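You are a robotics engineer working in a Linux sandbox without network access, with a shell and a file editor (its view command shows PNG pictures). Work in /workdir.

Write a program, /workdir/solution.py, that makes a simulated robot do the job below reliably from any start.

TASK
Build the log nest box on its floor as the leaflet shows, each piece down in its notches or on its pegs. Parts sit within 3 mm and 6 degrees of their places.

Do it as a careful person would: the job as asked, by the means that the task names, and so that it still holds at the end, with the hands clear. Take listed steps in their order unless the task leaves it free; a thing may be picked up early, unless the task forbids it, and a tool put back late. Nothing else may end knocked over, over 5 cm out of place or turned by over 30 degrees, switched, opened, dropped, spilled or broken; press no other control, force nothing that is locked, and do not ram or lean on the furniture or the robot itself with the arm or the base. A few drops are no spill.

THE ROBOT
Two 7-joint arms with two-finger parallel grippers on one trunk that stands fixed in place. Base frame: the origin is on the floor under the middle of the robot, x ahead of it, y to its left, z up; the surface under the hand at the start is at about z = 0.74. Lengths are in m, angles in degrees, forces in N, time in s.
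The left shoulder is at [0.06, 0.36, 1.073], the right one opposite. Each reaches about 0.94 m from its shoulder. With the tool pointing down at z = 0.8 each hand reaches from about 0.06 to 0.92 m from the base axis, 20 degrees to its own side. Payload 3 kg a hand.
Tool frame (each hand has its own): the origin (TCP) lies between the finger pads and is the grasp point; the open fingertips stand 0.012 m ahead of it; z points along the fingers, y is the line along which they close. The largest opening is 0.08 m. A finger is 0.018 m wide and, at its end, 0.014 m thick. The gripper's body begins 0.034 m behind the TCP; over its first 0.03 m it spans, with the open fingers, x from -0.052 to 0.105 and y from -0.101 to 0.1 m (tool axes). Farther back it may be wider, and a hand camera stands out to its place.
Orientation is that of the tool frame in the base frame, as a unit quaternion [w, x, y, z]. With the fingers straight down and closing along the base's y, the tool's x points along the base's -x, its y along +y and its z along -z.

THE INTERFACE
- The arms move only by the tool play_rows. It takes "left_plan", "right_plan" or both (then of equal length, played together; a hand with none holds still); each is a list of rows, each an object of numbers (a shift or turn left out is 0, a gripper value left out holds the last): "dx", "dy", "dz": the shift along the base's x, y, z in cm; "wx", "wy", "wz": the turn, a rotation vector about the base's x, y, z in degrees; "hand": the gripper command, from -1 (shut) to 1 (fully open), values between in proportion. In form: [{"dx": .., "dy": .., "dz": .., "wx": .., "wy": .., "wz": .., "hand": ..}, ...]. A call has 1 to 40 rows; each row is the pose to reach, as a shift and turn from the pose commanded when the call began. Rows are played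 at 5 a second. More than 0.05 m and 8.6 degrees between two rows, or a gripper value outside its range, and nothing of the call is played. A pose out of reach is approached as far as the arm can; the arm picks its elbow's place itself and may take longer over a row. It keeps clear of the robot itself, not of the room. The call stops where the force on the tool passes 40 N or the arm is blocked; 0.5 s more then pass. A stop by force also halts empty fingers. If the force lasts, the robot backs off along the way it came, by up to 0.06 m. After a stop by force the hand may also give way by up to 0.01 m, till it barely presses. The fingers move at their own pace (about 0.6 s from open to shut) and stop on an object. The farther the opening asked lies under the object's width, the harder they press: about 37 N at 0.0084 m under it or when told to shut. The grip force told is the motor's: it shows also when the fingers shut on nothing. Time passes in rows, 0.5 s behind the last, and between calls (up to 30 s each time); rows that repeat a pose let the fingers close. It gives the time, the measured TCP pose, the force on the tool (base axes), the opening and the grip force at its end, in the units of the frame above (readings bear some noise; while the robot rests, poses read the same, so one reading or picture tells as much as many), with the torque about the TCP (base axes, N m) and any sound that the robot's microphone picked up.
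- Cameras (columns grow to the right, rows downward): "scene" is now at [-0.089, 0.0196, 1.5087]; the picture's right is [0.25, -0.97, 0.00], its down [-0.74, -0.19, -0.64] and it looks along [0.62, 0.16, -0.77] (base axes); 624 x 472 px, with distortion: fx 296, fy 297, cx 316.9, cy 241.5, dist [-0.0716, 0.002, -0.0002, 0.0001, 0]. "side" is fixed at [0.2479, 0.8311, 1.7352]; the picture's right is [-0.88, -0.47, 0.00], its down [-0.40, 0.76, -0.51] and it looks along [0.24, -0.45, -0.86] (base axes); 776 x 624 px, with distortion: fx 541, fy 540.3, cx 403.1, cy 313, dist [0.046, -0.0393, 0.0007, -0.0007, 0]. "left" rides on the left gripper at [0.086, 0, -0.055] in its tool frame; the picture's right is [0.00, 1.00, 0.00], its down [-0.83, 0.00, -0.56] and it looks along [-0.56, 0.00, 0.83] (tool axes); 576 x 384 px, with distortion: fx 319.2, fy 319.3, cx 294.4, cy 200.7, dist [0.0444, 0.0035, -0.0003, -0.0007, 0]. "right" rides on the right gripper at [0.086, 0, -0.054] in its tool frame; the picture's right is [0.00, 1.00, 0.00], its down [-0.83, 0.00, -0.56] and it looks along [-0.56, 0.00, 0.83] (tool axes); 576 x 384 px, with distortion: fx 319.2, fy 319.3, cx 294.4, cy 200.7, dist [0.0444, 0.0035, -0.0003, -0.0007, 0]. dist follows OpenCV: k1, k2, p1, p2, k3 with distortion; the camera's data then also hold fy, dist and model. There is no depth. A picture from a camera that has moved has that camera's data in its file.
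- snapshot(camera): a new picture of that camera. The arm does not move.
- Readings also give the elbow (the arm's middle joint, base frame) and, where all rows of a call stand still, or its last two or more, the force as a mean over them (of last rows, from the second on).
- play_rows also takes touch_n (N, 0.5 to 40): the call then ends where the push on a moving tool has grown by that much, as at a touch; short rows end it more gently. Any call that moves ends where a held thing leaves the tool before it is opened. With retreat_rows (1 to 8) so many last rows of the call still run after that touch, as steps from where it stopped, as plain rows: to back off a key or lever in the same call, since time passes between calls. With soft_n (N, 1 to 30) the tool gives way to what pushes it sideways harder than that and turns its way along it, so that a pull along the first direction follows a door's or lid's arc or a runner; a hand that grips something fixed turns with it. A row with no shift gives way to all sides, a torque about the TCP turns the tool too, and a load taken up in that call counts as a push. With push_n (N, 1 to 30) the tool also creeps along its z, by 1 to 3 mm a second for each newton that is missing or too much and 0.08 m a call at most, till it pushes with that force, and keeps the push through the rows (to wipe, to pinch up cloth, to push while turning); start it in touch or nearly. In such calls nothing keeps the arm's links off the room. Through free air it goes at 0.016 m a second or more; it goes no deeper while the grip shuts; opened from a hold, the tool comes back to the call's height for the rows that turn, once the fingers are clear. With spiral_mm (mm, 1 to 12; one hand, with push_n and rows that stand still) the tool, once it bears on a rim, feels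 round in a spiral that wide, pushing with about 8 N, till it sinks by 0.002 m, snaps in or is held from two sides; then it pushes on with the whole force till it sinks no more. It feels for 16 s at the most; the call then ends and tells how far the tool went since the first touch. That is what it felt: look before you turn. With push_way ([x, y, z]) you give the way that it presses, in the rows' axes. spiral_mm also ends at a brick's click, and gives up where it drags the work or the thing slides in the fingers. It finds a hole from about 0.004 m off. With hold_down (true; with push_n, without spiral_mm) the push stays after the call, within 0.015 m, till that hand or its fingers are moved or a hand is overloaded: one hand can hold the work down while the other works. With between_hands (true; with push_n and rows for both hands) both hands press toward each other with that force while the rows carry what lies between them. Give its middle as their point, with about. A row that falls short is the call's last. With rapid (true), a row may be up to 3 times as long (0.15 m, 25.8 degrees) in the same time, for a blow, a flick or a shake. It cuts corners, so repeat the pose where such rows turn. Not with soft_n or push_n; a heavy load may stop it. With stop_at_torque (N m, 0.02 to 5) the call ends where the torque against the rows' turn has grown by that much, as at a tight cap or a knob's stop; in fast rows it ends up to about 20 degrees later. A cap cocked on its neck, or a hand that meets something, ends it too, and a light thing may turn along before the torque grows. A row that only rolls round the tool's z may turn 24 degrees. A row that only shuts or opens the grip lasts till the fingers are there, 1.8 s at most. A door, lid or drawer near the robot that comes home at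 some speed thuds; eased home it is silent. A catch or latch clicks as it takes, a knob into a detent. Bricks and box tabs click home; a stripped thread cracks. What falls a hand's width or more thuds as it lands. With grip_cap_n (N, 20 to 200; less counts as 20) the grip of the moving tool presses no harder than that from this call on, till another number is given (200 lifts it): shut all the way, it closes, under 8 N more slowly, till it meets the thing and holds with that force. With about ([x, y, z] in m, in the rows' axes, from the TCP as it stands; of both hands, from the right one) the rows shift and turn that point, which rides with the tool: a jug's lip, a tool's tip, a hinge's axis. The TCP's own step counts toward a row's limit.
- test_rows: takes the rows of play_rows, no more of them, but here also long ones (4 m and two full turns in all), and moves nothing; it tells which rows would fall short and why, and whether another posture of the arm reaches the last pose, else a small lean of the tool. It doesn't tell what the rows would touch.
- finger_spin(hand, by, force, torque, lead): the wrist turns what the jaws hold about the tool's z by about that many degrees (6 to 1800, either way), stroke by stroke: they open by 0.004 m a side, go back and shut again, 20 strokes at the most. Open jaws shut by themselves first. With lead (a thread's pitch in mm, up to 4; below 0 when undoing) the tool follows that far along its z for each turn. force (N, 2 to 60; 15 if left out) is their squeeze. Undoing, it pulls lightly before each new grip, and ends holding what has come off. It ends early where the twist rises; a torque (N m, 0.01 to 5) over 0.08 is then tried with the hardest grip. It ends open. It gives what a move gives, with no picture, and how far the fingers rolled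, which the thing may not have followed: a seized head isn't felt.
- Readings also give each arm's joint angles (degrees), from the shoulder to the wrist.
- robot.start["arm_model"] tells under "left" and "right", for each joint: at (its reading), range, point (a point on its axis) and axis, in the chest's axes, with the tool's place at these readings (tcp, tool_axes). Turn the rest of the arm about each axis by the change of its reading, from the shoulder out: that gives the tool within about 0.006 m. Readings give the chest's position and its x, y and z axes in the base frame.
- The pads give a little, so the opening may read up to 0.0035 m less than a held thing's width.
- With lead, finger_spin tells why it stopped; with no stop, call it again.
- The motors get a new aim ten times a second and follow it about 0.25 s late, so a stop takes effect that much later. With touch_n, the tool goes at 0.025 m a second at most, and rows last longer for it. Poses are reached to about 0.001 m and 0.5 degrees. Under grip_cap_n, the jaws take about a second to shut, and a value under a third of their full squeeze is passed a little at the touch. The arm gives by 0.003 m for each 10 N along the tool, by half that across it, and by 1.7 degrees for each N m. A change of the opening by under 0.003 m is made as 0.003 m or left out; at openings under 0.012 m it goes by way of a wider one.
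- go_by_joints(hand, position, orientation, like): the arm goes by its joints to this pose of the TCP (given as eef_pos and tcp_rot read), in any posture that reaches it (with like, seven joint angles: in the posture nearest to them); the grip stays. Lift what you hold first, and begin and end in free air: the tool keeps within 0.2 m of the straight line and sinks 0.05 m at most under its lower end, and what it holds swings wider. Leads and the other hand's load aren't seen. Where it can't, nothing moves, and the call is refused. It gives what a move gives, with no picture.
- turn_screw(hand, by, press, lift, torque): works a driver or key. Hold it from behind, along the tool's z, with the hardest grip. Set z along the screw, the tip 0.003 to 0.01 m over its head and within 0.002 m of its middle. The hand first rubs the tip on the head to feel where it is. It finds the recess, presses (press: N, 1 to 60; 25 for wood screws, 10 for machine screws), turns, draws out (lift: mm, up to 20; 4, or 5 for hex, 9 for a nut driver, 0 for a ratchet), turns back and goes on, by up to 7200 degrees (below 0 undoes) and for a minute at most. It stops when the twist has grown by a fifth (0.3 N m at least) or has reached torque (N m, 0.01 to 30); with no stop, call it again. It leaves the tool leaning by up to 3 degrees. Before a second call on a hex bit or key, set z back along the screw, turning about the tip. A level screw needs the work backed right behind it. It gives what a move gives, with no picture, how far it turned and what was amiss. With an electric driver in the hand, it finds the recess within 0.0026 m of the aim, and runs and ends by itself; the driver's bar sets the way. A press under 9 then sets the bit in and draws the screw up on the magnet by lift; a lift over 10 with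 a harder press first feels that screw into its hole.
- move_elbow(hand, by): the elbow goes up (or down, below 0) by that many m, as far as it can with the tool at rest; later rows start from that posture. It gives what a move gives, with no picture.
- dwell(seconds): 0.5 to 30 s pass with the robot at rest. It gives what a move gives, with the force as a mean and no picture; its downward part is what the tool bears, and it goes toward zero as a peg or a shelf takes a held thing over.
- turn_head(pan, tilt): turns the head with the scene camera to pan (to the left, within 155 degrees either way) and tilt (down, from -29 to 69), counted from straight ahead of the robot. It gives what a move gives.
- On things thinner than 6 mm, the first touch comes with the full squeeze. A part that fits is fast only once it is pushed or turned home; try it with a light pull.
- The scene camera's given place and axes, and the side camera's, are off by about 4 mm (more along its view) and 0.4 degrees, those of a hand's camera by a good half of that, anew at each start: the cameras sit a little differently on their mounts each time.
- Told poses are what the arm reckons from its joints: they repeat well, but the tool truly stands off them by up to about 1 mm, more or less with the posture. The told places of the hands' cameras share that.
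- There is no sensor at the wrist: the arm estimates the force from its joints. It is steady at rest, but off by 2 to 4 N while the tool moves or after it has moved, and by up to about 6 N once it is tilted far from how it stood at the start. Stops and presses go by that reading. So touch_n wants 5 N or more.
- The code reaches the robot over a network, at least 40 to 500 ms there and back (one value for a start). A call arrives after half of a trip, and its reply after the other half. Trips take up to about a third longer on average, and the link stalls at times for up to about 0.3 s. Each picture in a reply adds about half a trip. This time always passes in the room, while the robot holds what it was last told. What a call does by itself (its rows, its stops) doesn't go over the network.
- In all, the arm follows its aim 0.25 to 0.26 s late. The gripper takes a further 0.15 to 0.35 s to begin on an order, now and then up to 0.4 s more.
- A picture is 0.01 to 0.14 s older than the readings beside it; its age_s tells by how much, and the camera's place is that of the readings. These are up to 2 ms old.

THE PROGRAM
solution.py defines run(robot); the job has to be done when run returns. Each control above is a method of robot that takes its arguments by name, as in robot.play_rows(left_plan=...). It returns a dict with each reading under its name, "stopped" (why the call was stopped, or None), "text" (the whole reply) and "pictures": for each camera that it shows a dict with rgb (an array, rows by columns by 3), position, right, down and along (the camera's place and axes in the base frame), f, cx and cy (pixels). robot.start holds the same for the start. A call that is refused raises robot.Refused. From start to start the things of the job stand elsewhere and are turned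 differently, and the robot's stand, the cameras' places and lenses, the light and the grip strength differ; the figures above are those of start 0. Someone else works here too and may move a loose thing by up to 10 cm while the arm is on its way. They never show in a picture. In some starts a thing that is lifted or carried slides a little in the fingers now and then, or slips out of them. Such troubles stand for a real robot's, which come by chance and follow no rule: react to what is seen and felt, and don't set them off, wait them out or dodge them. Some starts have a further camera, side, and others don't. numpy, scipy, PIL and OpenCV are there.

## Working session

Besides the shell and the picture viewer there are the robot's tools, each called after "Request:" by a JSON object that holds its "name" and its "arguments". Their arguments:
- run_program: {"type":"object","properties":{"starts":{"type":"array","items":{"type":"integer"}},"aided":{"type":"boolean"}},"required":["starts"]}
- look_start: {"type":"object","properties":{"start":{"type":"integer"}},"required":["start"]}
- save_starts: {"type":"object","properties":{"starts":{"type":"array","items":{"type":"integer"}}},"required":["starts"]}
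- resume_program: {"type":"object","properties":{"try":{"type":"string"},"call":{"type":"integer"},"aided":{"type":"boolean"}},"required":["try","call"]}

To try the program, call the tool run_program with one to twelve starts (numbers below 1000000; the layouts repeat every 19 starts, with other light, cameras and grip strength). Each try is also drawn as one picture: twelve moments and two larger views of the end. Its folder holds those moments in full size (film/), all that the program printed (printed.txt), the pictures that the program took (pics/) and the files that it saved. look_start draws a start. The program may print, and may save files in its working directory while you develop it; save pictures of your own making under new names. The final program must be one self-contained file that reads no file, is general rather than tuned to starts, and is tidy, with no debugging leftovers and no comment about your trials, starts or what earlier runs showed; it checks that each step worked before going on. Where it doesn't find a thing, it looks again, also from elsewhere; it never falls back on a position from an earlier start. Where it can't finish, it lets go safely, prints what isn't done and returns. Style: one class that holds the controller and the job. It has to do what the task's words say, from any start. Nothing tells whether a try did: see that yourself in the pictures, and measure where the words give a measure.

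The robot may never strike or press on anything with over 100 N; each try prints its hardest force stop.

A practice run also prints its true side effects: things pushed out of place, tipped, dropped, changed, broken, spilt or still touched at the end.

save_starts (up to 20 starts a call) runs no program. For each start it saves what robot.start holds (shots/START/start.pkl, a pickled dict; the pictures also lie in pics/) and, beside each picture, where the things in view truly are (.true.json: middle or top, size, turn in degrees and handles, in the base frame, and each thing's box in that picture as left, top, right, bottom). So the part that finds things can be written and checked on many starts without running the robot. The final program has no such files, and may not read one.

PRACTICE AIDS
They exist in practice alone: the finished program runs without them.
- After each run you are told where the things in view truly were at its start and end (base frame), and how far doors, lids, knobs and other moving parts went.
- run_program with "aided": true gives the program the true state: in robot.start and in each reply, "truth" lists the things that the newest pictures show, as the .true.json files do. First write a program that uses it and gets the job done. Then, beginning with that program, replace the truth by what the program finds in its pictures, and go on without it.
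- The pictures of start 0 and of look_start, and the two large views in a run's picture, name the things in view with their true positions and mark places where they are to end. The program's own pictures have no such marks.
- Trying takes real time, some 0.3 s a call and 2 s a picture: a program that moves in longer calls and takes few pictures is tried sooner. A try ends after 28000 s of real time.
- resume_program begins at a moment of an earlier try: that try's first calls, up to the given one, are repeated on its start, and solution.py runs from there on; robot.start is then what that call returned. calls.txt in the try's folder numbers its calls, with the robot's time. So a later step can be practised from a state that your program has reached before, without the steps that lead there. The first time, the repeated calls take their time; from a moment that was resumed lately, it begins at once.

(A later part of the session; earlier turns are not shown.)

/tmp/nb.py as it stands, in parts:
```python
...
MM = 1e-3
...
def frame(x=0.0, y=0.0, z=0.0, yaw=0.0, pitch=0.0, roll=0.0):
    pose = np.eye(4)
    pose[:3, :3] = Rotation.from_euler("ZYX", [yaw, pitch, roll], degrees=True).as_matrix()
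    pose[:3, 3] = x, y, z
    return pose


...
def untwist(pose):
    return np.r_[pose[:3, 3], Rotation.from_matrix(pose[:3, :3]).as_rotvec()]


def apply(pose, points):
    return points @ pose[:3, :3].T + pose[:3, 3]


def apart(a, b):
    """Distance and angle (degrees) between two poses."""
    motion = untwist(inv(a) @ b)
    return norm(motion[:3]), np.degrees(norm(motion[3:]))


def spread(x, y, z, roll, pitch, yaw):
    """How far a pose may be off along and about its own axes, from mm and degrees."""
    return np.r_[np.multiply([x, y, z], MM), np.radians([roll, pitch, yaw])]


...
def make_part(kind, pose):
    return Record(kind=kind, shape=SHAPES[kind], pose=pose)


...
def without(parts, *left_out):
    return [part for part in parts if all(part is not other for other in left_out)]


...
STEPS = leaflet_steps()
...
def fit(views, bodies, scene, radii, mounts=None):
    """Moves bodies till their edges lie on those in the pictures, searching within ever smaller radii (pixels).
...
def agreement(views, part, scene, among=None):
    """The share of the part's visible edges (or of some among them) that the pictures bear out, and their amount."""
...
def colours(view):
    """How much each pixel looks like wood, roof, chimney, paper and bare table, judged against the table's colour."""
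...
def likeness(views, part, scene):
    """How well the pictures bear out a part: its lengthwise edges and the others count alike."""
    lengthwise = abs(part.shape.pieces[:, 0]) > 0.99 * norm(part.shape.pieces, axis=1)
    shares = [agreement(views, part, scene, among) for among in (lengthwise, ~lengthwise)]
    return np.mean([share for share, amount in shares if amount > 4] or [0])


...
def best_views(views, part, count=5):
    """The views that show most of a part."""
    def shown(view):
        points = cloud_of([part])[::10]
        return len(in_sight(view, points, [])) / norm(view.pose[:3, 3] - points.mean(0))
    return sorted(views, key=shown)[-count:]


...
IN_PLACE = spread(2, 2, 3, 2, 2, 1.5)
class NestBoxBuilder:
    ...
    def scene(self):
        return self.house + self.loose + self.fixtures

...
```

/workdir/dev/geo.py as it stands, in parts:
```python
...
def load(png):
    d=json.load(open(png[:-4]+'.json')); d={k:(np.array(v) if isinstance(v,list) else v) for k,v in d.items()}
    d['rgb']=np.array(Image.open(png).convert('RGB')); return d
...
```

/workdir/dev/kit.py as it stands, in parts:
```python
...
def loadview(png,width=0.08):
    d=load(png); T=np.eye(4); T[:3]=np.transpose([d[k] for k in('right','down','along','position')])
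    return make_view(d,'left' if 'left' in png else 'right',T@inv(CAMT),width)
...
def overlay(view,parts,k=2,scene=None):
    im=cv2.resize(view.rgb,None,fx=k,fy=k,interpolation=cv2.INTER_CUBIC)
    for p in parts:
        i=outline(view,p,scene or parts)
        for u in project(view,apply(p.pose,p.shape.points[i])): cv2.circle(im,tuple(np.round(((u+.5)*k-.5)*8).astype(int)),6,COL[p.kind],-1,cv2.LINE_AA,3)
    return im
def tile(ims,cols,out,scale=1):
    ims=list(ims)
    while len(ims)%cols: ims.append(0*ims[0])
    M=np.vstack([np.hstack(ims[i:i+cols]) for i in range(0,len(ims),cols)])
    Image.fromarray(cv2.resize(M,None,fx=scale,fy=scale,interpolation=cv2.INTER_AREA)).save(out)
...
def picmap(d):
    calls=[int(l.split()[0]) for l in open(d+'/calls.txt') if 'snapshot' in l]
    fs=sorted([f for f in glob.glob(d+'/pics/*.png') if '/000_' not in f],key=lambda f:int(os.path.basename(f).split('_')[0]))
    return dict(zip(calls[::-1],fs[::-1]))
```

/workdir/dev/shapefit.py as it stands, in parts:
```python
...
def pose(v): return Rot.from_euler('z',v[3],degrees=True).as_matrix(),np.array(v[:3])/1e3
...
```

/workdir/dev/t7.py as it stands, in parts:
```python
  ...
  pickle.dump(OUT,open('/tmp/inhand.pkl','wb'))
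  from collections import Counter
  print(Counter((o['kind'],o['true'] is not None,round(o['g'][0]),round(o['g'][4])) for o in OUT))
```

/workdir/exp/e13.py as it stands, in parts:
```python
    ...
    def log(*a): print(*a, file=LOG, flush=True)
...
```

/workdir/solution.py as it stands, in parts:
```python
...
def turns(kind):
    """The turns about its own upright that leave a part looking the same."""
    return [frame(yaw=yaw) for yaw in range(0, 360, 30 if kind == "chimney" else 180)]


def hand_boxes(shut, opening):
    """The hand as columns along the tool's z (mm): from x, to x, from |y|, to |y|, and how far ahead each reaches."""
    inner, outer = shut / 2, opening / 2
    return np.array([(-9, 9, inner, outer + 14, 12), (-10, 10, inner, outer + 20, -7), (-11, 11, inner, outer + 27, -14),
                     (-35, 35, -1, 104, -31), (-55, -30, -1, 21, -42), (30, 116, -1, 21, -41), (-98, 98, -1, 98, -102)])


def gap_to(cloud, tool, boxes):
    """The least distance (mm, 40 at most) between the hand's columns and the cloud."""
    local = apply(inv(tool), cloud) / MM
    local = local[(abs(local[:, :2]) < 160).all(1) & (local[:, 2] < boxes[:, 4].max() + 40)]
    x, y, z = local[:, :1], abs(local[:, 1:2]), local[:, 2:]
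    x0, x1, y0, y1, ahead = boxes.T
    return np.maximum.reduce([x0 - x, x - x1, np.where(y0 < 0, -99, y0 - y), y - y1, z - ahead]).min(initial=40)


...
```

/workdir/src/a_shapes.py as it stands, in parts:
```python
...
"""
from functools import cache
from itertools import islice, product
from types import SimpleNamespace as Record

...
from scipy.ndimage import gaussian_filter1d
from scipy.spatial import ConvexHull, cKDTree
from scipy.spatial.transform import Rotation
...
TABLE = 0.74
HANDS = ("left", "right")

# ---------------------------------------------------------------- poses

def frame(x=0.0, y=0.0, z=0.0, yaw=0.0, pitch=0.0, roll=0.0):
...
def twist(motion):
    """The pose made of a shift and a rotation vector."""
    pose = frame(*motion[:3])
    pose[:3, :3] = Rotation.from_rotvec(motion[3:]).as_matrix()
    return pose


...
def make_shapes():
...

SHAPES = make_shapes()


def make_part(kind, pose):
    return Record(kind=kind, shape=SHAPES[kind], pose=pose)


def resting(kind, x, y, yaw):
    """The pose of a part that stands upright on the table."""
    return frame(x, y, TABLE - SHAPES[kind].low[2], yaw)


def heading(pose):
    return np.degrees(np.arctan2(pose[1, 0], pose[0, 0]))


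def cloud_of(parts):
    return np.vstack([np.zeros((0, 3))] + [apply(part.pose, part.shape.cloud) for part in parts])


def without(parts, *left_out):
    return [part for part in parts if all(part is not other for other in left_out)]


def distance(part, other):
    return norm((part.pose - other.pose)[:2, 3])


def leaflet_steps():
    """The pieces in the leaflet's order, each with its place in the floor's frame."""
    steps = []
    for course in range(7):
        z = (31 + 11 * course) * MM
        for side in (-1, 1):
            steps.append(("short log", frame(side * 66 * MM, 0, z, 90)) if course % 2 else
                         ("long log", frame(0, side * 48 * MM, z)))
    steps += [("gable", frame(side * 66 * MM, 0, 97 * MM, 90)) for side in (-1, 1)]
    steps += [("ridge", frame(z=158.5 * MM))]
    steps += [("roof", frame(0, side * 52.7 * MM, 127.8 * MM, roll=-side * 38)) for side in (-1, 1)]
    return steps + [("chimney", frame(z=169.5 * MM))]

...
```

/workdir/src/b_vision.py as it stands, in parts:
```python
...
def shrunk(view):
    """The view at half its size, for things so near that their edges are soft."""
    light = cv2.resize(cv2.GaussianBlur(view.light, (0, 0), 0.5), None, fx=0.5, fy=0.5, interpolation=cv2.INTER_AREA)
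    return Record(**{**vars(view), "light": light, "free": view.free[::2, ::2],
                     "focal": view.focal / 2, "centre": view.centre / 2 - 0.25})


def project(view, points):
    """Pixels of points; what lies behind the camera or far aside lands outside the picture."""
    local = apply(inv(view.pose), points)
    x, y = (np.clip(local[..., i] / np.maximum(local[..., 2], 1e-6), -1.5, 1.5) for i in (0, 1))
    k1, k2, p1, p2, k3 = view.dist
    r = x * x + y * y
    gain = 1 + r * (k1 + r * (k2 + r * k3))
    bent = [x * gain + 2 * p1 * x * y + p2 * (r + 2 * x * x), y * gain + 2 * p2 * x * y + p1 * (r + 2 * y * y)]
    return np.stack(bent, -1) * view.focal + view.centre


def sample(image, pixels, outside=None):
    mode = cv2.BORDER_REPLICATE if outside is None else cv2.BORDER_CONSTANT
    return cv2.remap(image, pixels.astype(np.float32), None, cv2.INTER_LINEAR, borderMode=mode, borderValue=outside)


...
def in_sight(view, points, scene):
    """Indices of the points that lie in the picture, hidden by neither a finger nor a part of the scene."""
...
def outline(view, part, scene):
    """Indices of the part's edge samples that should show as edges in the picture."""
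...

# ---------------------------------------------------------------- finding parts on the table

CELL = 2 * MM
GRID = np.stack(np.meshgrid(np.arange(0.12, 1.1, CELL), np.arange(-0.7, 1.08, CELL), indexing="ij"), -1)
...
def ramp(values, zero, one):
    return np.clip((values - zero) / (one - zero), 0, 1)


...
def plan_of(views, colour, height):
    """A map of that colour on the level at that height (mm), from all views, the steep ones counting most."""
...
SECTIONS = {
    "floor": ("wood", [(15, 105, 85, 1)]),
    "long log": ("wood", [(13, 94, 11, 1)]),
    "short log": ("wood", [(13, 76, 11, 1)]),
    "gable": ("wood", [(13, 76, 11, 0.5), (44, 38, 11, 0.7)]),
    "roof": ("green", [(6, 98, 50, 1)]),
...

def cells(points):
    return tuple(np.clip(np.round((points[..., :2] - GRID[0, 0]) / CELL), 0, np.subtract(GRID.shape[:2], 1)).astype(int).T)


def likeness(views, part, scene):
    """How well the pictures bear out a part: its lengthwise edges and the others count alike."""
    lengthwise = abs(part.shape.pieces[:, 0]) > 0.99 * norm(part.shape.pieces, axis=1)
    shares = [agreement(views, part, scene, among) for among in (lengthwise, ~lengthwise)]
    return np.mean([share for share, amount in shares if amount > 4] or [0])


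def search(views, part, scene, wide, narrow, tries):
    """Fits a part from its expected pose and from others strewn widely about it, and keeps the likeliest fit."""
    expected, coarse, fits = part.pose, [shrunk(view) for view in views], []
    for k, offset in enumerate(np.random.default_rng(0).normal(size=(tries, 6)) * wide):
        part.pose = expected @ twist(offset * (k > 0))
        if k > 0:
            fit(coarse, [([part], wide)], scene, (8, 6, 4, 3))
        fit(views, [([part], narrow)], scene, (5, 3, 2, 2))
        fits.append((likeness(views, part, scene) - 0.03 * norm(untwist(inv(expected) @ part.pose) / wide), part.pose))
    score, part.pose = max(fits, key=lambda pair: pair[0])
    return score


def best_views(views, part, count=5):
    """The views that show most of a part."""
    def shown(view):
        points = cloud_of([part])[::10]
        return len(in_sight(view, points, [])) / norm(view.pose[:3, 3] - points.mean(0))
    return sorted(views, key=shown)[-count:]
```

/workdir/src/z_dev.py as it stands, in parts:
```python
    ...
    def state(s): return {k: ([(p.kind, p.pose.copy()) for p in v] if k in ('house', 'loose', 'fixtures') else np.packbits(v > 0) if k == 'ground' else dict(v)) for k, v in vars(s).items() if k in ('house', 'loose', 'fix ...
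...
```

Request:
{"name": "resume_program", "arguments": {"try": "runs/012_start0", "call": 52}}

```text
start 0: the program ran to its end; ended at 122 s after 38 calls; force stops 0; side effects: none; picture: runs/013_start0/film.png
truly, at the start (base frame, m): nest box floor middle [0.543, 0.223, 0.755], turned -179.0 degrees; long notched log middle [0.367, 0.389, 0.751], turned -95.0 degrees; long notched log middle [0.431, 0.433, 0.751], turned -92.0 degrees; short notched log middle [0.413, 0.009, 0.751], turned 53.0 degrees; short notched log middle [0.758, -0.043, 0.751], turned -83.0 degrees; long notched log middle [0.482, 0.431, 0.751], turned -84.0 degrees; long notched log middle [0.538, 0.451, 0.751], turned -87.0 degrees; short notched log middle [0.5, 0.0, 0.751], turned 93.0 degrees; short notched log middle [0.562, -0.006, 0.751], turned -94.0 degrees; long notched log middle [0.585, 0.435, 0.751], turned -90.0 degrees; long notched log middle [0.636, 0.469, 0.751], turned 81.0 degrees; short notched log middle [0.513, -0.269, 0.751], turned -1.0 degrees; short notched log middle [0.621, 0.003, 0.751], turned -98.0 degrees; long notched log middle [0.685, 0.435, 0.751], turned -90.0 degrees; long notched log middle [0.767, 0.409, 0.751], turned 116.0 degrees; holed gable middle [0.468, -0.116, 0.771], turned -88.0 degrees
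truly, at the end (base frame, m): nest box floor middle [0.543, 0.223, 0.755], turned -179.0 degrees; long notched log middle [0.349, 0.39, 0.751], turned -95.0 degrees; long notched log middle [0.431, 0.433, 0.751], turned -92.0 degrees; short notched log middle [0.413, 0.009, 0.751], turned 53.0 degrees; short notched log middle [0.758, -0.043, 0.751], turned -83.0 degrees; long notched log middle [0.482, 0.431, 0.751], turned -84.0 degrees; long notched log middle [0.538, 0.451, 0.751], turned -87.0 degrees; short notched log middle [0.5, 0.0, 0.751], turned 93.0 degrees; short notched log middle [0.562, -0.006, 0.751], turned -94.0 degrees; long notched log middle [0.585, 0.435, 0.751], turned -90.0 degrees; long notched log middle [0.636, 0.469, 0.751], turned 81.0 degrees; short notched log middle [0.513, -0.269, 0.751], turned -1.0 degrees; short notched log middle [0.621, 0.003, 0.751], turned -98.0 degrees; long notched log middle [0.685, 0.435, 0.751], turned -90.0 degrees; long notched log middle [0.767, 0.409, 0.751], turned 116.0 degrees; holed gable middle [0.468, -0.116, 0.771], turned -88.0 degrees
```

```bash
cd /workdir; cut -c1-330 runs/013_start0/log.txt
```

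```text
([95, 26, -142, 135, 13, 82, -13], [0.104, 0.278, 1.3862], 111.4) ([-21, -21, -19, 136, -6, 80, 6], [0.0139, -0.3719, 1.3957], 111.4)
left ([95, 26, -142, 135, 13, 82, -13], [0.104, 0.278, 1.3862], 111.4)
left ([-20, -21, -20, 136, -6, 80, 5], [0.012, 0.3722, 1.3961], 115.9)
right ([-21, -21, -19, 136, -6, 80, 6], [0.0139, -0.3719, 1.3957], 115.9)
right ([-21, -21, -19, 136, -6, 80, 6], [0.0139, -0.3719, 1.3957], 116.8)
0.9999999999999998 [[-0.94  0.    0.34  0.  ]
 [-0.34  0.   -0.94  0.  ]
 [ 0.   -1.    0.    0.03]
 [ 0.    0.    0.    1.  ]] [[-0.71  0.   -0.71  0.06]
 [ 0.    1.    0.    0.  ]
 [ 0.71  0.   -0.71  0.02]
 [ 0.    0.    0.    1.  ]]
0 left 0 left [-40.    0.6   1.   -3.3 -37.9 -35.6] strain 0.1 every row is in reach
0 left 0 right [ 33.    0.6   1.  -47.4  50.4  13. ] strain 0.2 every row is in reach
     both every row is in reach
0 left 25 left [-40.4   0.6   1.  -15.2 -15.6 -53.9] strain 0.1 every row is in reach
0 left 25 right [ 33.8   0.6   1.  -35.9  53.9 -15.6] strain 0.2 every row is in reach
     both every row is in reach
0 left 50 left [-40.5   0.6   1.  -28.4  11.3 -65.7] strain 0.1 every row is in reach
0 left 50 right [ 34.7   0.6   1.  -23.5  49.5 -44.7] strain 0.1 every row is in reach
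     both every row is in reach
0 right 0 right [ 37.7   0.6   1.   99.  -37.9 -35.6] strain 0.7 every row is in reach
0 right 0 left [ -36.     0.5    1.  -158.5   50.4   13. ] strain 1.6 every row is in reach
     both every row is in reach
0 right 25 right [ 38.3   0.6   1.  110.8 -54.7 -12.2] strain 0.8 every row is in reach
0 right 25 left [ -36.5    0.5    1.  -170.3   39.6   39.7] strain 1.8 every row is in reach
     both every row is in reach
0 right 50 right [ 39.    0.6   1.  123.4 -64.9  15.4] strain 1.0 every row is in reach
0 right 50 left [ -36.7    0.5    1.  -183.4   21.8   63. ] strain 2.1 every row is in reach
     both every row is in reach
1 left 0 left [-37.7   0.6   1.  -99.   37.9 -35.6] strain 0.7 every row is in reach
1 left 0 right [ 36.    0.5   1.  158.5 -50.4  13. ] strain 1.6 every row is in reach
     both every row is in reach
1 left 25 left [ -38.3    0.6    1.  -110.8   54.7  -12.2] strain 0.8 every row is in reach
1 left 25 right [ 36.5   0.5   1.  170.3 -39.6  39.7] strain 1.8 every row is in reach
     both every row is in reach
1 left 50 left [ -39.     0.6    1.  -123.4   64.9   15.4] strain 1.0 every row is in reach
1 left 50 right [ 36.7   0.5   1.  183.4 -21.8  63. ] strain 2.1 every row is in reach
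     both every row is in reach
1 right 0 right [ 40.    0.6   1.    3.3  37.9 -35.6] strain 0.1 every row is in reach
1 right 0 left [-33.    0.6   1.   47.4 -50.4  13. ] strain 0.2 every row is in reach
     both every row is in reach
1 right 25 right [ 40.4   0.6   1.   15.2  15.6 -53.9] strain 0.1 every row is in reach
1 right 25 left [-33.8   0.6   1.   35.9 -53.9 -15.6] strain 0.2 every row is in reach
     both every row is in reach
1 right 50 right [ 40.5   0.6   1.   28.4 -11.3 -65.7] strain 0.1 every row is in reach
1 right 50 left [-34.7   0.6   1.   23.5 -49.5 -44.7] strain 0.1 every row is in reach
     both every row is in reach
```

```bash
cd /workdir; cat > dev/surv.py <<'EOF'
# recorded surveys: views and the state that followed
import sys; sys.path.insert(0,'/workdir/dev')
from kit import *
import re
def surveys(dirs):
    for d in dirs:
        F,S,TR,TO=pickle.load(open(d+'/fits.pkl','rb')); PM=picmap(d)
        for m in re.finditer(r'\[(\d+) \d+s\] survey from (\d+) house (\d+)',open(d+'/log.txt').read()):
            end,a,count=map(int,m.groups()); ns=[n for n in sorted(PM) if a<n<=end]
            st=[s for n,s in S if n>=end]
            if len(ns)<14 or not st: continue
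            before=[s for n,s in S if n<=a]
            yield Record(name='%s:%d'%(d.split('start')[-1],a),dir=d,ns=ns,files=[PM[n] for n in ns],state=st[0],before=before[-1] if before else None,count=count,truth=[TR.get(n) for n in ns])
def views_of(s):
    V=[loadview(f) for f in s.files]
    for v in V: v.pose=v.told@s.state['mounts'][v.hand]; v.colours=colours(v)
    return V
def parts_of(st,*keys): return [make_part(*p) for k in keys for p in st[k]]
EOF
cat > dev/t11.py <<'EOF'
from surv import *
K=np.array([1e3,1e3,1e3,57.3,57.3,57.3])
for s in surveys(sorted(glob.glob('runs/010_start?'))):
    if s.name.startswith('7:') and int(s.name[2:])>500: continue
    V=views_of(s)[:14]; scene=parts_of(s.state,'house','loose','fixtures'); out=[]; d=[]
    for p in scene[s.count+1:]:
        if p.kind in('long log','ridge'):
            r=make_part('ridge',p.pose); near=best_views(V,p); out.append(agreement(near,r,without(scene,p),r.shape.points[:,2]>12.5*MM)[0])
        if 'log' in p.kind:
            near=best_views(V,p); q=make_part(p.kind,p.pose@frame(roll=90)); sc=without(scene,p)
            fit(near,[([q],spread(8,.4,8,.05,4,.05))],sc,(8,6,4,3,2)); d.append((likeness(near,p,sc),likeness(near,q,sc)))
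    d=np.array(d).reshape(-1,2); H=scene[:s.count+1]; hs=[]
    for k in range(max(1,s.count-1),min(s.count+2,21)):
        p=H[k] if k<=s.count else make_part(STEPS[k-1][0],H[0].pose@STEPS[k-1][1]); b=p.pose.copy(); near=best_views(V,p)
        fit(near,[([p],IN_PLACE)],scene,(5,4,3,2)); hs.append('%.2f %.1fmm %.1f'%(likeness(near,p,scene),*np.multiply(apart(b,p.pose),[1e3,1]))); p.pose=b
    print(s.name,'pegs',np.sort(out)[::-1][:3].round(2),'lie margin min %.2f wrong max %.2f'%((d[:,0]-d[:,1]).min(initial=1),d[:,1].max(initial=0)),'| house',s.count,hs)
EOF
cd /workdir; time PYTHONWARNINGS=ignore python3 dev/t11.py
```

```text
1:0 pegs [0.75 0.35 0.26] lie margin min 0.12 wrong max 0.77 | house 0 ['0.33 4.1mm 0.6']
1:82 pegs [0.76 0.42 0.32] lie margin min 0.14 wrong max 0.74 | house 3 ['0.79 0.7mm 0.5', '0.81 0.8mm 0.6', '0.47 5.6mm 0.5']
1:133 pegs [0.71 0.44 0.32] lie margin min 0.12 wrong max 0.78 | house 4 ['0.81 0.6mm 0.4', '0.83 0.4mm 0.1', '0.53 6.5mm 1.3']
2:0 pegs [0.64 0.37 0.24] lie margin min 0.11 wrong max 0.68 | house 0 ['0.34 5.1mm 2.5']
2:85 pegs [0.54 0.35 0.22] lie margin min 0.11 wrong max 0.68 | house 3 ['0.81 0.3mm 0.5', '0.77 1.2mm 0.2', '0.47 6.8mm 0.7']
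2:122 pegs [0.59 0.39 0.21] lie margin min 0.11 wrong max 0.70 | house 3 ['0.82 0.1mm 0.0', '0.78 1.0mm 0.4', '0.48 6.3mm 1.7']
3:0 pegs [0.8  0.35 0.27] lie margin min 0.12 wrong max 0.77 | house 0 ['0.34 4.3mm 1.2']
3:61 pegs [0.61 0.31 0.29] lie margin min 0.13 wrong max 0.76 | house 1 ['0.81 0.3mm 0.4', '0.32 4.8mm 0.2']
3:127 pegs [0.73 0.38 0.32] lie margin min 0.12 wrong max 0.76 | house 3 ['0.84 0.3mm 0.3', '0.83 0.3mm 0.4', '0.44 6.5mm 2.0']
4:0 pegs [0.71 0.32 0.3 ] lie margin min 0.14 wrong max 0.74 | house 0 ['0.36 1.3mm 0.8']
5:0 pegs [0.81 0.4  0.29] lie margin min 0.10 wrong max 0.79 | house 0 ['0.32 3.9mm 1.7']
6:0 pegs [0.89 0.33 0.25] lie margin min 0.14 wrong max 0.68 | house 0 ['0.30 1.5mm 0.8']
6:173 pegs [0.92 0.25 0.22] lie margin min 0.14 wrong max 0.68 | house 8 ['0.78 0.4mm 1.1', '0.77 0.7mm 0.5', '0.44 6.0mm 1.6']
6:209 pegs [0.89 0.32 0.24] lie margin min 0.15 wrong max 0.69 | house 8 ['0.82 0.5mm 1.1', '0.76 0.7mm 0.4', '0.43 7.3mm 2.5']
6:245 pegs [0.86 0.32 0.2 ] lie margin min 0.16 wrong max 0.68 | house 8 ['0.80 0.3mm 0.9', '0.73 0.6mm 0.7', '0.44 6.0mm 1.3']
7:0 pegs [0.75 0.48 0.35] lie margin min 0.12 wrong max 0.73 | house 0 ['0.25 1.1mm 0.7']
7:61 pegs [0.75 0.25 0.24] lie margin min 0.14 wrong max 0.72 | house 1 ['0.80 0.5mm 1.4', '0.35 5.7mm 2.7']
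7:169 pegs [0.72 0.32 0.25] lie margin min 0.12 wrong max 0.72 | house 5 ['0.82 0.5mm 0.6', '0.80 0.6mm 1.5', '0.53 9.5mm 2.9']
7:443 pegs [] lie margin min 1.00 wrong max 0.00 | house 18 ['0.86 1.2mm 0.4', '0.84 1.1mm 0.3', '0.35 0.6mm 4.6']
8:0 pegs [0.82 0.42 0.33] lie margin min 0.12 wrong max 0.79 | house 0 ['0.33 2.1mm 0.5']
8:61 pegs [0.82 0.4  0.29] lie margin min 0.11 wrong max 0.81 | house 1 ['0.83 0.8mm 0.2', '0.36 4.5mm 0.7']
8:207 pegs [0.83 0.39 0.38] lie margin min 0.10 wrong max 0.78 | house 8 ['0.74 0.8mm 0.1', '0.83 1.0mm 0.3', '0.50 4.8mm 1.4']
real	0m44.900s
user	0m43.993s
sys	0m0.616s
```

```bash
cd /workdir; cat > dev/t9.py <<'EOF'
import sys; sys.path.insert(0,'dev')
from kit import *
C=pickle.load(open('/tmp/inhand.pkl','rb')); R=pickle.load(open('/tmp/inhand_min.pkl','rb'))
K=np.array([1e3,1e3,1e3,57.3,57.3,57.3])
def pick(c,r,lam,W,wl):
    sc=[]
    for pose,(a,na,b,nb) in r:
        s=(a*na*wl+b*nb)/(na*wl+nb)
        sc.append(s-lam*norm(untwist(inv(c['nominal'])@pose)/W)**2)
    return r[int(np.argmax(sc))]
for wl in (1,.5,.2):
  for lam in(0.005,0.01,0.02):
    W=spread(4,1,2.5,1,3,1); E=[];N=[];O=[]
    for c,r in zip(C,R):
        if r and c['true'] is not None and c['g'][0]>-80:
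            pose,_=pick(c,r,lam,W,wl); E.append(apply(inv(pose),c['true'])*1e3); N.append(c['name'])
        elif r: O.append((c['kind'],(untwist(inv(c['nominal'])@pick(c,r,lam,W,wl)[0])*K)[[0,2,4]].round(1)))
    E=np.array(E); bad=(abs(E-np.median(E,0))>[2.1,9,2.1]).any(1)
    print(wl,lam,E.std(0).round(2),[(n,e[[0,2]].round(1).tolist()) for n,e in zip(np.array(N)[bad].tolist(),E[bad])])
for k in('gable','roof','ridge'): print(k,' '.join(str(o) for q,o in O if q==k))
EOF
python3 dev/t9.py
```

```text
1 0.005 [0.89 0.57 0.9 ] [('2:190', [-0.4, -3.8]), ('3:206', [1.1, -4.4]), ('3:293', [-2.2, -0.5]), ('4:48', [0.7, -5.9]), ('4:206', [2.0, -0.7]), ('8:199', [0.9, -4.2]), ('8:202', [1.8, -5.8])]
1 0.01 [0.9  0.57 0.85] [('3:206', [1.1, -4.4]), ('3:293', [-2.2, -0.5]), ('4:48', [0.7, -5.9]), ('4:206', [2.0, -0.7]), ('8:199', [1.0, -3.7]), ('8:202', [1.9, -5.4])]
1 0.02 [0.89 0.57 0.83] [('3:206', [0.6, -4.4]), ('3:293', [-2.2, -0.5]), ('4:48', [0.7, -5.9]), ('4:206', [2.0, -0.7]), ('8:199', [1.0, -3.7]), ('8:202', [2.0, -5.0])]
0.5 0.005 [0.9  0.57 0.87] [('3:206', [1.1, -4.4]), ('3:293', [-2.2, -0.5]), ('4:48', [0.7, -5.9]), ('4:206', [2.0, -0.7]), ('8:199', [0.9, -4.2]), ('8:202', [1.8, -5.8])]
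0.5 0.01 [0.89 0.57 0.77] [('3:206', [0.6, -4.4]), ('3:293', [-2.2, -0.5]), ('4:206', [2.0, -0.7]), ('8:199', [1.0, -3.7]), ('8:202', [1.9, -5.4])]
0.5 0.02 [0.89 0.57 0.74] [('3:206', [0.6, -4.4]), ('3:293', [-2.2, -0.5]), ('4:206', [2.0, -0.7]), ('8:199', [1.0, -3.5]), ('8:202', [2.0, -5.0])]
0.2 0.005 [0.89 0.57 0.78] [('3:206', [0.6, -4.4]), ('3:293', [-2.3, -0.6]), ('4:206', [2.0, -0.7]), ('8:199', [1.0, -3.7]), ('8:202', [1.8, -5.9])]
0.2 0.01 [0.89 0.57 0.75] [('3:206', [0.6, -4.4]), ('3:293', [-2.2, -0.5]), ('4:206', [2.0, -0.7]), ('8:199', [1.0, -3.5]), ('8:202', [2.0, -5.0])]
0.2 0.02 [0.9  0.56 0.75] [('3:206', [0.6, -4.4]), ('3:293', [-2.2, -0.5]), ('4:206', [2.0, -0.7]), ('8:199', [1.0, -3.5]), ('8:202', [2.0, -5.0])]
gable [-0.6 -0.5  0.4] [-0.3 -0.   0.2] [-0.3 -0.6  0.1] [ 0.4 -0.6 -0.4] [ 2.6 -0.2  0.4] [ 2.7 -0.4  0.5] [ 3.1 -0.9  0.5] [ 3.7 -0.7  0.4] [ 3.  -1.4  0.4] [ 2.9 -0.8 -0. ] [-0.  -0.4 -0.1] [0.3 0.  0.1] [-0.5  0.1  0.2] [-0.1  0.   0.1] [-0.2 -0.5  0.2] [-0.4 -1.1  0.5]
roof [ 2.  -0.1 -0.2] [-3.4 -2.9  0.1] [-1.2 -5.4 -0.1] [ 0.1 -0.9  0.8] [-0.4 -1.3  1.4] [-1.1 -0.7 -0.1] [-1.6 -0.6 -0.2] [ 0.8  0.5 -0.3] [ 0.7  0.5 -0.3] [-0.7  0.5  0.1] [-1.1  0.5  0.2] [ 0.6 -0.2 -0.4] [ 0.3 -0.1 -0.3] [ 0.2  0.8 -0.3] [ 1.3 -4.4 -0.1] [ 1.2 -3.5 -0.6] [-1.5 -0.3 -0.1] [-0.9  0.2  0.1] [-1.1 -3.3 -0.1]
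ridge [ 1.9  0.8 -0.1] [ 1.9  1.2 -0.5] [-2.1 -0.3 -0.2] [-3.1 -1.   0.9] [-3.1  0.2  0.3] [-2.7 -0.2  0.6] [-1.4  1.2 -0.5] [-1.5  1.6 -0.5]
```

```bash
cd /workdir; cp -r src /workdir/src_old1; python3 - <<'EOF'
import re
p='src/a_shapes.py'; s=open(p).read()
s=s.replace('''from functools import cache
from itertools import islice, product
''','''from collections import Counter
from functools import cache
from itertools import chain, islice, product
''').replace("from scipy.spatial import ConvexHull, cKDTree","from scipy.spatial import ConvexHull")
old=s[s.index('SHAPES = make_shapes()'):s.index('def cloud_of')]
new='''SHAPES = make_shapes()
LOGS = ("long log", "short log", "ridge")
UPRIGHT = frame()


def make_part(kind, pose):
    return Record(kind=kind, shape=SHAPES[kind], pose=pose)


@cache
def lies(kind):
    """The ways in which a part can lie on the table."""
    if kind == "chimney":
        return [UPRIGHT, frame(pitch=86), frame(pitch=-86)]
    return [UPRIGHT, frame(roll=90), frame(roll=-90)] if kind in (*LOGS, "gable") else [UPRIGHT]


def lie_of(part):
    return max(lies(part.kind), key=lambda lie: lie[2, :3] @ part.pose[2, :3])


def level(part):
    """The part's frame without its lie, so that z points up."""
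    return part.pose @ inv(lie_of(part))


def heading(pose):
    return np.degrees(np.arctan2(pose[1, 0], pose[0, 0]))


def resting(kind, x, y, yaw, lie=UPRIGHT):
    """The pose of a part that lies on the table."""
    return frame(x, y, TABLE - (SHAPES[kind].points @ lie[2, :3]).min(), yaw) @ lie


def settled(part):
    """The pose that the part would have if it lay flat on the table where it is."""
    return resting(part.kind, *part.pose[:2, 3], heading(level(part)), lie_of(part))


def askew(part):
    """Whether the part leans or lies on something else."""
    return norm(apply(part.pose - settled(part), part.shape.cloud), axis=1).mean() > 2.5 * MM


'''
s=s.replace(old,new); open(p,'w').write(s)

p='src/b_vision.py'; s=open(p).read()
tail=s.index('def likeness(')
s=s[:tail].rstrip()+'''


def height_map(parts):
    """How high the parts stand over each cell of the table."""
    heights, cloud = np.zeros(GRID.shape[:2]), cloud_of(parts)
    np.maximum.at(heights, cells(cloud), cloud[:, 2] - TABLE)
    return cv2.morphologyEx(heights, cv2.MORPH_CLOSE, np.ones((5, 5)))


# ---------------------------------------------------------------- finding a part that fell, however it lies

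def edge_field(view, scene):
    """Each pixel's edge as a vector at twice its angle; edges that the scene accounts for count less."""
    light = cv2.GaussianBlur(view.light, (0, 0), 0.7)
    down, right = np.gradient(light, axis=(0, 1))
    field = np.dstack([(right ** 2 - down ** 2).sum(2), (2 * right * down).sum(2)])
    size = norm(field, axis=2) + 1e-12
    weight = view.free.astype(np.float32)
    for part in scene:
        for pixel in project(view, apply(part.pose, part.shape.points[outline(view, part, scene)])):
            cv2.circle(weight, pixel.round().astype(int), 2, 0.2, -1)
    weight *= ramp(np.sqrt(size) / (light.mean(2) + 0.08), 0.03, 0.15) / size
    return cv2.GaussianBlur(field * weight[..., None], (0, 0), 1.5)


def apply_each(poses, points):
    return points @ poses[:, :3, :3].transpose(0, 2, 1) + poses[:, None, :3, 3]


def dropped(shape, turn, spots, heights):
    """The poses in which a part, turned so, tips to rest over each of the spots."""
    points = apply(turn, shape.cloud)
    middle = points.mean(0)
    points = points[points[:, 2].argsort()] - middle
    feet = points[np.unique(np.round(points[:, :2] / (12 * MM)) @ [1e3, 1], return_index=True)[1]]
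    lift = heights[cells(spots[:, None] + feet[:, :2])] - feet[:, 2]
    slope = np.zeros((len(spots), 2))
    for step in 0.25 * 0.75 ** np.arange(13):
        lever = feet[(lift - slope @ feet[:, :2].T).argmax(1), :2]
        slope += step * lever / np.maximum(norm(lever, axis=1, keepdims=True), 0.04)
    tilts = Rotation.from_rotvec(np.arctan(slope) @ [[0, -1, 0], [1, 0, 0]]).as_matrix()
    poses = np.tile(turn, (len(spots), 1, 1))
    poses[:, :3, :3] = tilts @ turn[:3, :3]
    poses[:, :3, 3] = np.c_[spots, TABLE + (lift - slope @ feet[:, :2].T).max(1)] - tilts @ middle
    return poses


def promise(views, kind, colour, poses):
    """A quick score for many like poses of a part, from its colour and its edges."""
    shape = SHAPES[kind]
    core = 0.8 * shape.cloud[:: len(shape.cloud) // 8] + 0.2 * shape.cloud.mean(0)
    score = np.mean([sample(view.colours[colour], project(view, apply_each(poses, core)), 1) for view in views], (0, 2))
    likely = np.flatnonzero(score > 0.6)
    score *= 0.2
    for view in views if len(likely) else ():
        model = make_part(kind, poses[likely[len(likely) // 2]])
        i = outline(view, model, [])
        i = i[:: len(i) // 30 + 1]
        if len(i):
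            start, end = (project(view, apply(model.pose, shape.points[i] + k * shape.pieces[i])) for k in (0, 1))
            angle = 2 * np.arctan2(*(end - start).T[::-1])
            edges = sample(view.edges, project(view, apply_each(poses[likely], shape.points[i])), 0)
            score[likely] -= (edges * np.c_[np.cos(angle), np.sin(angle)]).sum(2).mean(1) / len(views)
    return score


def fallen_guesses(views, kind, scene, ground):
    """Likely poses of a part that lies on the table or on anything in the scene, the likeliest first."""
    colour, heights, guesses = SECTIONS[kind][0], height_map(scene), []
    for view in views:
        view.edges = edge_field(view, scene)
    coloured = np.max([plan_of(views, colour, height) for height in range(10, 200, 24)], axis=0) * ground > 0.6
    places = GRID[::2, ::2][coloured[::2, ::2]]
    tiles = np.round(places / 0.16) @ [1e3, 1]
    for spots in (places[tiles == tile] for tile in np.unique(tiles)):
        near = best_views(views, make_part("floor", resting("floor", *spots.mean(0), 0)))
        for lie, yaw in product(lies(kind)[: 2 if kind in LOGS else 3], range(0, 180, 5)):
            poses = dropped(SHAPES[kind], frame(yaw=yaw) @ lie, spots, heights)
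            score = promise(near, kind, colour, poses)
            guesses += [(score[i], poses[i]) for i in score.argsort()[-2:]]
    return [make_part(kind, pose) for _, pose in sorted(guesses, key=lambda guess: -guess[0])]
'''
like='''def likeness(views, part, scene):
    """How well the pictures bear out a part: its lengthwise edges and the others count alike."""
    lengthwise = abs(part.shape.pieces[:, 0]) > 0.99 * norm(part.shape.pieces, axis=1)
    shares = [agreement(views, part, scene, among) for among in (lengthwise, ~lengthwise)]
    return np.mean([share for share, amount in shares if amount > 4] or [0])


def search(views, part, wide, narrow):
    """Fits a part from its expected pose and from others strewn widely about it, and keeps the likeliest fit."""
    expected, coarse, fits = part.pose, [shrunk(view) for view in views], []
    for k, offset in enumerate(np.random.default_rng(0).normal(size=(16, 6)) * wide):
        part.pose = expected @ twist(offset * (k > 0))
        if k > 0:
            fit(coarse, [([part], wide)], [], (6, 4, 3))
        fit(views, [([part], narrow)], [], (5, 3, 2, 2))
        strangeness = norm(untwist(inv(expected) @ part.pose) / wide) ** 2
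        fits.append((agreement(views, part, [])[0] - 0.015 * strangeness, part.pose))
    part.pose = max(fits, key=lambda pair: pair[0])[1]


def best_views(views, part, count=5):
    """The views that show most of a part."""
    def shown(view):
        points = cloud_of([part])[::10]
        return len(in_sight(view, points, [])) / norm(view.pose[:3, 3] - points.mean(0))
    return sorted(views, key=shown)[-count:]


'''
k=s.index('# ---------------------------------------------------------------- finding parts on the table')
s=s[:k]+like+s[k:]
open(p,'w').write(s)
EOF
cat > dev/t12.py <<'EOF'
from surv import *
want={'6:173':'long log','7:61':'long log','8:207':'long log','7:169':'long log'}
ims=[]
for s in surveys(['runs/010_start%d'%k for k in (6,7,8)]):
    if s.name not in want: continue
    V=views_of(s)[:14]; scene=parts_of(s.state,'house','loose','fixtures'); ground=np.unpackbits(s.state['ground'])[:GRID[...,0].size].reshape(GRID.shape[:2])
    if s.name=='7:169': scene=[p for p in scene if p is not [q for q in scene[6:] if q.kind=='long log'][0]]
    t=time.time(); Gs=fallen_guesses(V,want[s.name],scene,ground); print(s.name,len(Gs),'%.0fs'%(time.time()-t)); t=time.time()
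    for p in Gs[:12]:
        near=best_views(V,p); b=p.pose.copy(); fit(near,[([p],spread(8,8,6,15,5,5))],scene,(8,6,4,3,2,2)); p.like=likeness(near,p,scene)
        print('   ',(b[:3,3]*1e3).round(),Rotation.from_matrix(b[:3,:3]).as_euler('ZYX',degrees=True).round(),'->',(p.pose[:3,3]*1e3).round(),Rotation.from_matrix(p.pose[:3,:3]).as_euler('ZYX',degrees=True).round(),'%.2f'%p.like)
    print('%.0fs'%(time.time()-t))
    p=max(Gs[:12],key=lambda p:p.like); ims.append(overlay(best_views(V,p)[-1],[p],2,scene))
tile(ims,2,'v/a.png',.75)
EOF
python3 dev/t12.py
```

```text
Traceback (most recent call last):
  File "/workdir/dev/t12.py", line 8, in <module>
    t=time.time(); Gs=fallen_guesses(V,want[s.name],scene,ground); print(s.name,len(Gs),'%.0fs'%(time.time()-t)); t=time.time()
                      ~~~~~~~~~~~~~~^^^^^^^^^^^^^^^^^^^^^^^^^^^^^
  File "/tmp/nb.py", line 613, in fallen_guesses
    poses = dropped(SHAPES[kind], frame(yaw=yaw) @ lie, spots, heights)
  File "/tmp/nb.py", line 571, in dropped
    lift = heights[cells(spots[:, None] + feet[:, :2])] - feet[:, 2]
           ~~~~~~~~~~~~~~~~~~~~~~~~~~~~~~~~~~~~~~~~~~~~~^~~~~~~~~~~~
ValueError: operands could not be broadcast together with shapes (51,30) (51,) 
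```

```bash
cd /workdir; python3 - <<'EOF'
p='src/b_vision.py'; s=open(p).read()
old=s[s.index('def cells(points)'):s.index('def height_map')]
s=s.replace(old,'''def cells(points):
    """The maps' indices at these points."""
    index = np.clip(np.round((points[..., :2] - GRID[0, 0]) / CELL), 0, np.subtract(GRID.shape[:2], 1)).astype(int)
    return index[..., 0], index[..., 1]


''')
open(p,'w').write(s)
EOF
python3 dev/t12.py
```

```text
6:173 6048 19s
    [680. -59. 771.] [80. -5. -8.] -> [686. -66. 769.] [ 85.  -1. -12.] 0.39
    [504. 389. 752.] [95. -0. 89.] -> [503. 391. 750.] [95.  0. 89.] 0.88
    [680. -55. 771.] [80. -4. -8.] -> [685. -57. 773.] [ 85.  -2. -11.] 0.36
    [500. 393. 752.] [95. -0. -1.] -> [502. 391. 750.] [95. -0. -2.] 0.63
    [684. -15. 771.] [85.  0. -1.] -> [693. -21. 753.] [86.  2. -4.] 0.46
    [684. -59. 772.] [95.  2. -3.] -> [680. -56. 777.] [92.  4.  7.] 0.33
    [504. 393. 752.] [95. -0. 89.] -> [503. 391. 750.] [95.  0. 89.] 0.88
    [508. 389. 752.] [90.  0. 89.] -> [510. 391. 754.] [91. -2. 80.] 0.56
    [680. -39. 771.] [90.  1. -5.] -> [683. -45. 766.] [ 94. -10. -11.] 0.38
    [504. 393. 752.] [95. -0. -1.] -> [502. 391. 751.] [95. -0. -2.] 0.63
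    [680. -43. 771.] [90.  1. -5.] -> [683. -46. 769.] [ 94. -12.  -8.] 0.36
    [680. -19. 770.] [85. -0. -9.] -> [677. -16. 796.] [ 90.  -6. -26.] 0.37
1s
7:61 6984 24s
    [508. 337. 755.] [120.   2.  -1.] -> [505. 336. 755.] [119.   2.  -6.] 0.85
    [504. 337. 755.] [120.   2.  -1.] -> [505. 336. 755.] [119.   2.  -6.] 0.85
    [508. 333. 761.] [115.  -1.  -3.] -> [505. 336. 755.] [119.   2.  -6.] 0.85
    [508. 337. 761.] [115.  -2.  -3.] -> [505. 336. 755.] [118.   2.  -6.] 0.85
    [500. 337. 766.] [120.  -5. 101.] -> [504. 335. 762.] [120.  -3.  80.] 0.63
    [504. 337. 755.] [120.   2.  89.] -> [505. 336. 755.] [119.   2.  89.] 0.70
    [508. 337. 764.] [115.  -3.  87.] -> [504. 335. 763.] [120.  -3.  75.] 0.62
    [508. 333. 755.] [115.   2.  91.] -> [505. 336. 755.] [119.   2.  87.] 0.70
    [ 429. -260.  772.] [ 5. -0. 88.] -> [ 427. -268.  756.] [ 3.  1. 87.] 0.37
    [343. 316. 778.] [175.   3.   9.] -> [341. 315. 787.] [174.   7.  -4.] 0.28
    [495. 325. 769.] [130.  -7.  -0.] -> [492. 329. 774.] [130. -11.  -3.] 0.44
    [447. 308. 787.] [170.   2.  -0.] -> [446. 305. 788.] [170.   5. -14.] 0.26
1s
7:169 7056 23s
    [ 429. -260.  770.] [10.  8. 84.] -> [ 428. -267.  762.] [ 6.  6. 73.] 0.31
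    [409. 160. 809.] [ 0. -5. 87.] -> [407. 160. 808.] [ 3. -2. 87.] 0.32
    [260. 513. 752.] [85.  0. -1.] -> [261. 512. 751.] [89. -0. -1.] 0.91
    [415. 156. 810.] [170.   7.  -0.] -> [421. 156. 811.] [171.  13.   6.] 0.39
    [411. 156. 810.] [170.   7.  -2.] -> [408. 159. 805.] [173.   7.  -6.] 0.32
    [413. 160. 809.] [ 0. -5. 87.] -> [410. 161. 809.] [ 3. -4. 86.] 0.34
    [256. 513. 752.] [85.  0. -1.] -> [261. 512. 751.] [89. -0. -1.] 0.91
    [260. 513. 752.] [90.  0. 89.] -> [261. 512. 751.] [89.  0. 85.] 0.73
    [260. 513. 752.] [90.  0. -1.] -> [261. 512. 751.] [89.  0. -1.] 0.91
    [ 425. -260.  772.] [ 5.  1. -0.] -> [ 427. -267.  757.] [ 3. -0. -1.] 0.36
    [ 429. -260.  772.] [ 5. -0. -1.] -> [ 427. -267.  755.] [ 3. -1. -8.] 0.34
    [425. 296. 810.] [ 0. -5. 85.] -> [420. 302. 799.] [  1. -11.  91.] 0.43
1s
8:207 7632 26s
    [613. 300. 827.] [10.  0. -0.] -> [612. 300. 827.] [10.  0.  1.] 0.82
    [613. 300. 827.] [15.  0. 91.] -> [612. 300. 827.] [10.  0. 94.] 0.63
    [613. 300. 827.] [10.  0. 90.] -> [612. 300. 827.] [10.  0. 94.] 0.63
    [613. 296. 827.] [15.  0. 91.] -> [612. 300. 827.] [10.  0. 94.] 0.63
    [617. 300. 826.] [10. -0. -3.] -> [612. 300. 827.] [10.  0.  1.] 0.82
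    [941. 148. 952.] [  7. -44.  86.] -> [940. 148. 953.] [  6. -44.  89.] 0.41
    [613. 304. 827.] [5. 0. 2.] -> [612. 300. 827.] [10.  0.  1.] 0.81
    [613. 300. 827.] [15.  0. -0.] -> [612. 300. 827.] [10.  0.  1.] 0.82
    [613. 296. 827.] [10.  0. 90.] -> [612. 300. 827.] [10.  0. 94.] 0.63
    [613. 296. 827.] [15.  0. -0.] -> [612. 300. 827.] [10.  0.  1.] 0.82
    [613. 308. 827.] [ 5. -0.  2.] -> [612. 309. 819.] [ 3. -4. -6.] 0.56
    [945. 152. 946.] [  3. -44.  95.] -> [947. 156. 944.] [  8. -42.  98.] 0.42
1s
```

```bash
cd /workdir; cat > src/c_arm.py <<'EOF'


# ---------------------------------------------------------------- the hand and its ways to hold a part

DOWN = np.diag([-1.0, 1.0, -1.0, 1.0])
WRIST_BACK, WRIST_ASIDE, ARM_LENGTH = 0.207, 0.088, 0.714
# kind: width, height of the grasp point, and its shifts towards the hand's camera to build and to fetch with (mm)
GRASPS = {
    "long log": (22, 4.5, (18, 30, 4, 40, -15), (-35, 85, -85)),
    "short log": (22, 4.5, (3, 14, 24, -12, -24), (67, -67)),
    "ridge": (22, 4.5, (18, 30, 40, -18), (-35, 85, -85)),
    "gable": (22, 51, (0,), ()),
    "roof": (14, 19.5, (0, 15, -15, 28), ()),
    "chimney": (20, 22, (0,), ()),
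}


@cache
def turns(kind):
    """The turns about its own upright that leave a part looking the same."""
    return [frame(yaw=yaw) for yaw in range(0, 360, 30 if kind == "chimney" else 180)]


def hand_boxes(shut, opening):
    """The hand as columns along the tool's z (mm): from x, to x, from |y|, to |y|, and how far ahead each reaches."""
    inner, outer = shut / 2, opening / 2
    return np.array([(-9, 9, inner, outer + 14, 12), (-10, 10, inner, outer + 20, -7), (-11, 11, inner, outer + 27, -14),
                     (-35, 35, -1, 104, -31), (-55, -30, -1, 21, -42), (30, 116, -1, 21, -41), (-98, 98, -1, 98, -102)])


def gap_to(cloud, tool, boxes):
    """The least distance (mm, 40 at most) between the hand's columns and the cloud."""
    local = apply(inv(tool), cloud) / MM
    local = local[(abs(local[:, :2]) < 160).all(1) & (local[:, 2] < boxes[:, 4].max() + 40)]
    x, y, z = local[:, :1], abs(local[:, 1:2]), local[:, 2:]
    x0, x1, y0, y1, ahead = boxes.T
    return np.maximum.reduce([x0 - x, x - x1, np.where(y0 < 0, -99, y0 - y), y - y1, z - ahead]).min(initial=40)


def gap_to_table(tool, boxes):
    corners = np.array([(x, y, b[4]) for b in boxes for x in b[:2] for y in (b[3], -b[3])]) * MM
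    return (apply(tool, corners)[:, 2].min() - TABLE) / MM


def grips_from_above(width, height, shifts, ends=(), rolls=()):
    """Grips with the hand upright, pitched or rolled. A rough one serves to fetch a part, not to build with."""
    for (rank, shift), pitch, roll in product(enumerate(shifts + ends), (0, 12, -12, 22, -22, 32), (0, *rolls)):
        lean = frame(-shift * MM, 0, 0 if roll else height * MM, roll=roll) @ frame(pitch=pitch)
        tilt = np.radians(abs(pitch))
        back = (height + roll ** 2 / 100 + abs(roll) / 7 if roll else 0) + 9 * np.tan(tilt) - 12 * (1 / np.cos(tilt) - 1)
        rough = bool(roll or shift in ends)
        cost = 0.4 * rank + abs(pitch) / 8 + abs(roll) / 2 + 8 * rough
        yield Record(pose=lean @ frame(z=back * MM) @ DOWN, width=width, cost=cost, rough=rough)


@cache
def grips(kind):
    """Ways to hold a part, upright or fallen, the plainest first. Each has the tool's pose in the part's frame."""
    found = list(grips_from_above(*GRASPS[kind], (7, -7, 12, -12, 16, -16, 20, -20) if kind in LOGS else ()))
    if kind == "chimney":
        found += [Record(pose=frame(z=14 * MM, pitch=pitch) @ frame(z=7.5 * MM) @ DOWN, width=20, cost=5, rough=False)
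                  for pitch in (45, -45, 60, -60)]
    else:
        middle, lying = (frame(z=28 * MM), list(grips_from_above(56, 4.5, (0,)))) if kind == "gable" else (UPRIGHT, found)
        found = found + [changed(grip, pose=middle @ inv(lie) @ grip.pose, rough=True)
                         for grip in lying for lie in lies(kind)[1:]]
    return sorted((grip for grip in found if gap_to(SHAPES[kind].cloud, grip.pose, hand_boxes(*[grip.width + 12] * 2)) > 0.8),
                  key=lambda grip: grip.cost)


def fingertips(part):
    """Tool poses, in the part's level frame, that set the shut fingertips on its top, each with its lean."""
    points = apply(lie_of(part), part.shape.points)
    end = points[:, 0].max() / MM - 12
    top = points[abs(points[:, 0]) > 5 * MM, 2].max()
    for x, yaw, pitch in product((20, -20, end, -end) if part.kind in LOGS else (0,), range(0, 360, 90), (0, 28, -28)):
        spot = frame(x * MM, points[:, 1].mean() * (part.kind not in LOGS), top, yaw, pitch)
        yield spot @ frame(-9 * np.sign(pitch) * MM, 0, 12 * MM) @ DOWN, abs(pitch)


def shoves(part):
    """What fingertips on its top can do to a part: their way in its level frame, whether it rolls, and its new pose."""
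    flat = part.kind == "roof" or (part.kind == "gable" and lie_of(part) is not UPRIGHT)
    for side in (-1, 1):
        for way in [(30, 0, 0), (60, 0, 0)] + [(0, 30, 0), (0, 60, 0)] * flat:
            way = np.multiply(way, side * MM)
            yield way, False, level(part) @ frame(*way) @ lie_of(part)
        if part.kind in LOGS:
            pose = level(part) @ frame(y=side * 18.5 * MM, roll=-side * 90) @ lie_of(part)
            if pose[2, 2] > -0.5 or part.kind != "ridge":
                yield np.array([0, side * 37 * MM, 0]), True, pose @ frame(roll=180 * (pose[2, 2] < -0.5))


def backed(tool, distance):
    return tool @ frame(z=-distance * MM)


def raised(pose, distance, way=(0, 0, 1)):
    return frame(*np.multiply(way, distance * MM)) @ pose
EOF
python3 - <<'EOF'
p='/workdir/src/a_shapes.py'; s=open(p).read()
s=s.replace('''# ---------------------------------------------------------------- poses
''','''def changed(record, **fields):
    return Record(**{**vars(record), **fields})


def other_than(hand):
    return HANDS[hand == "left"]


# ---------------------------------------------------------------- poses
''')
open(p,'w').write(s)
p='/workdir/src/b_vision.py'; s=open(p).read()
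old=s[s.index('    return Record(**{**vars(view), "light"'):s.index('def project')]
s=s.replace(old,'''    return changed(view, light=light, free=view.free[::2, ::2], focal=view.focal / 2, centre=view.centre / 2 - 0.25)


''')
open(p,'w').write(s)
EOF
```

```text
(no output)
```

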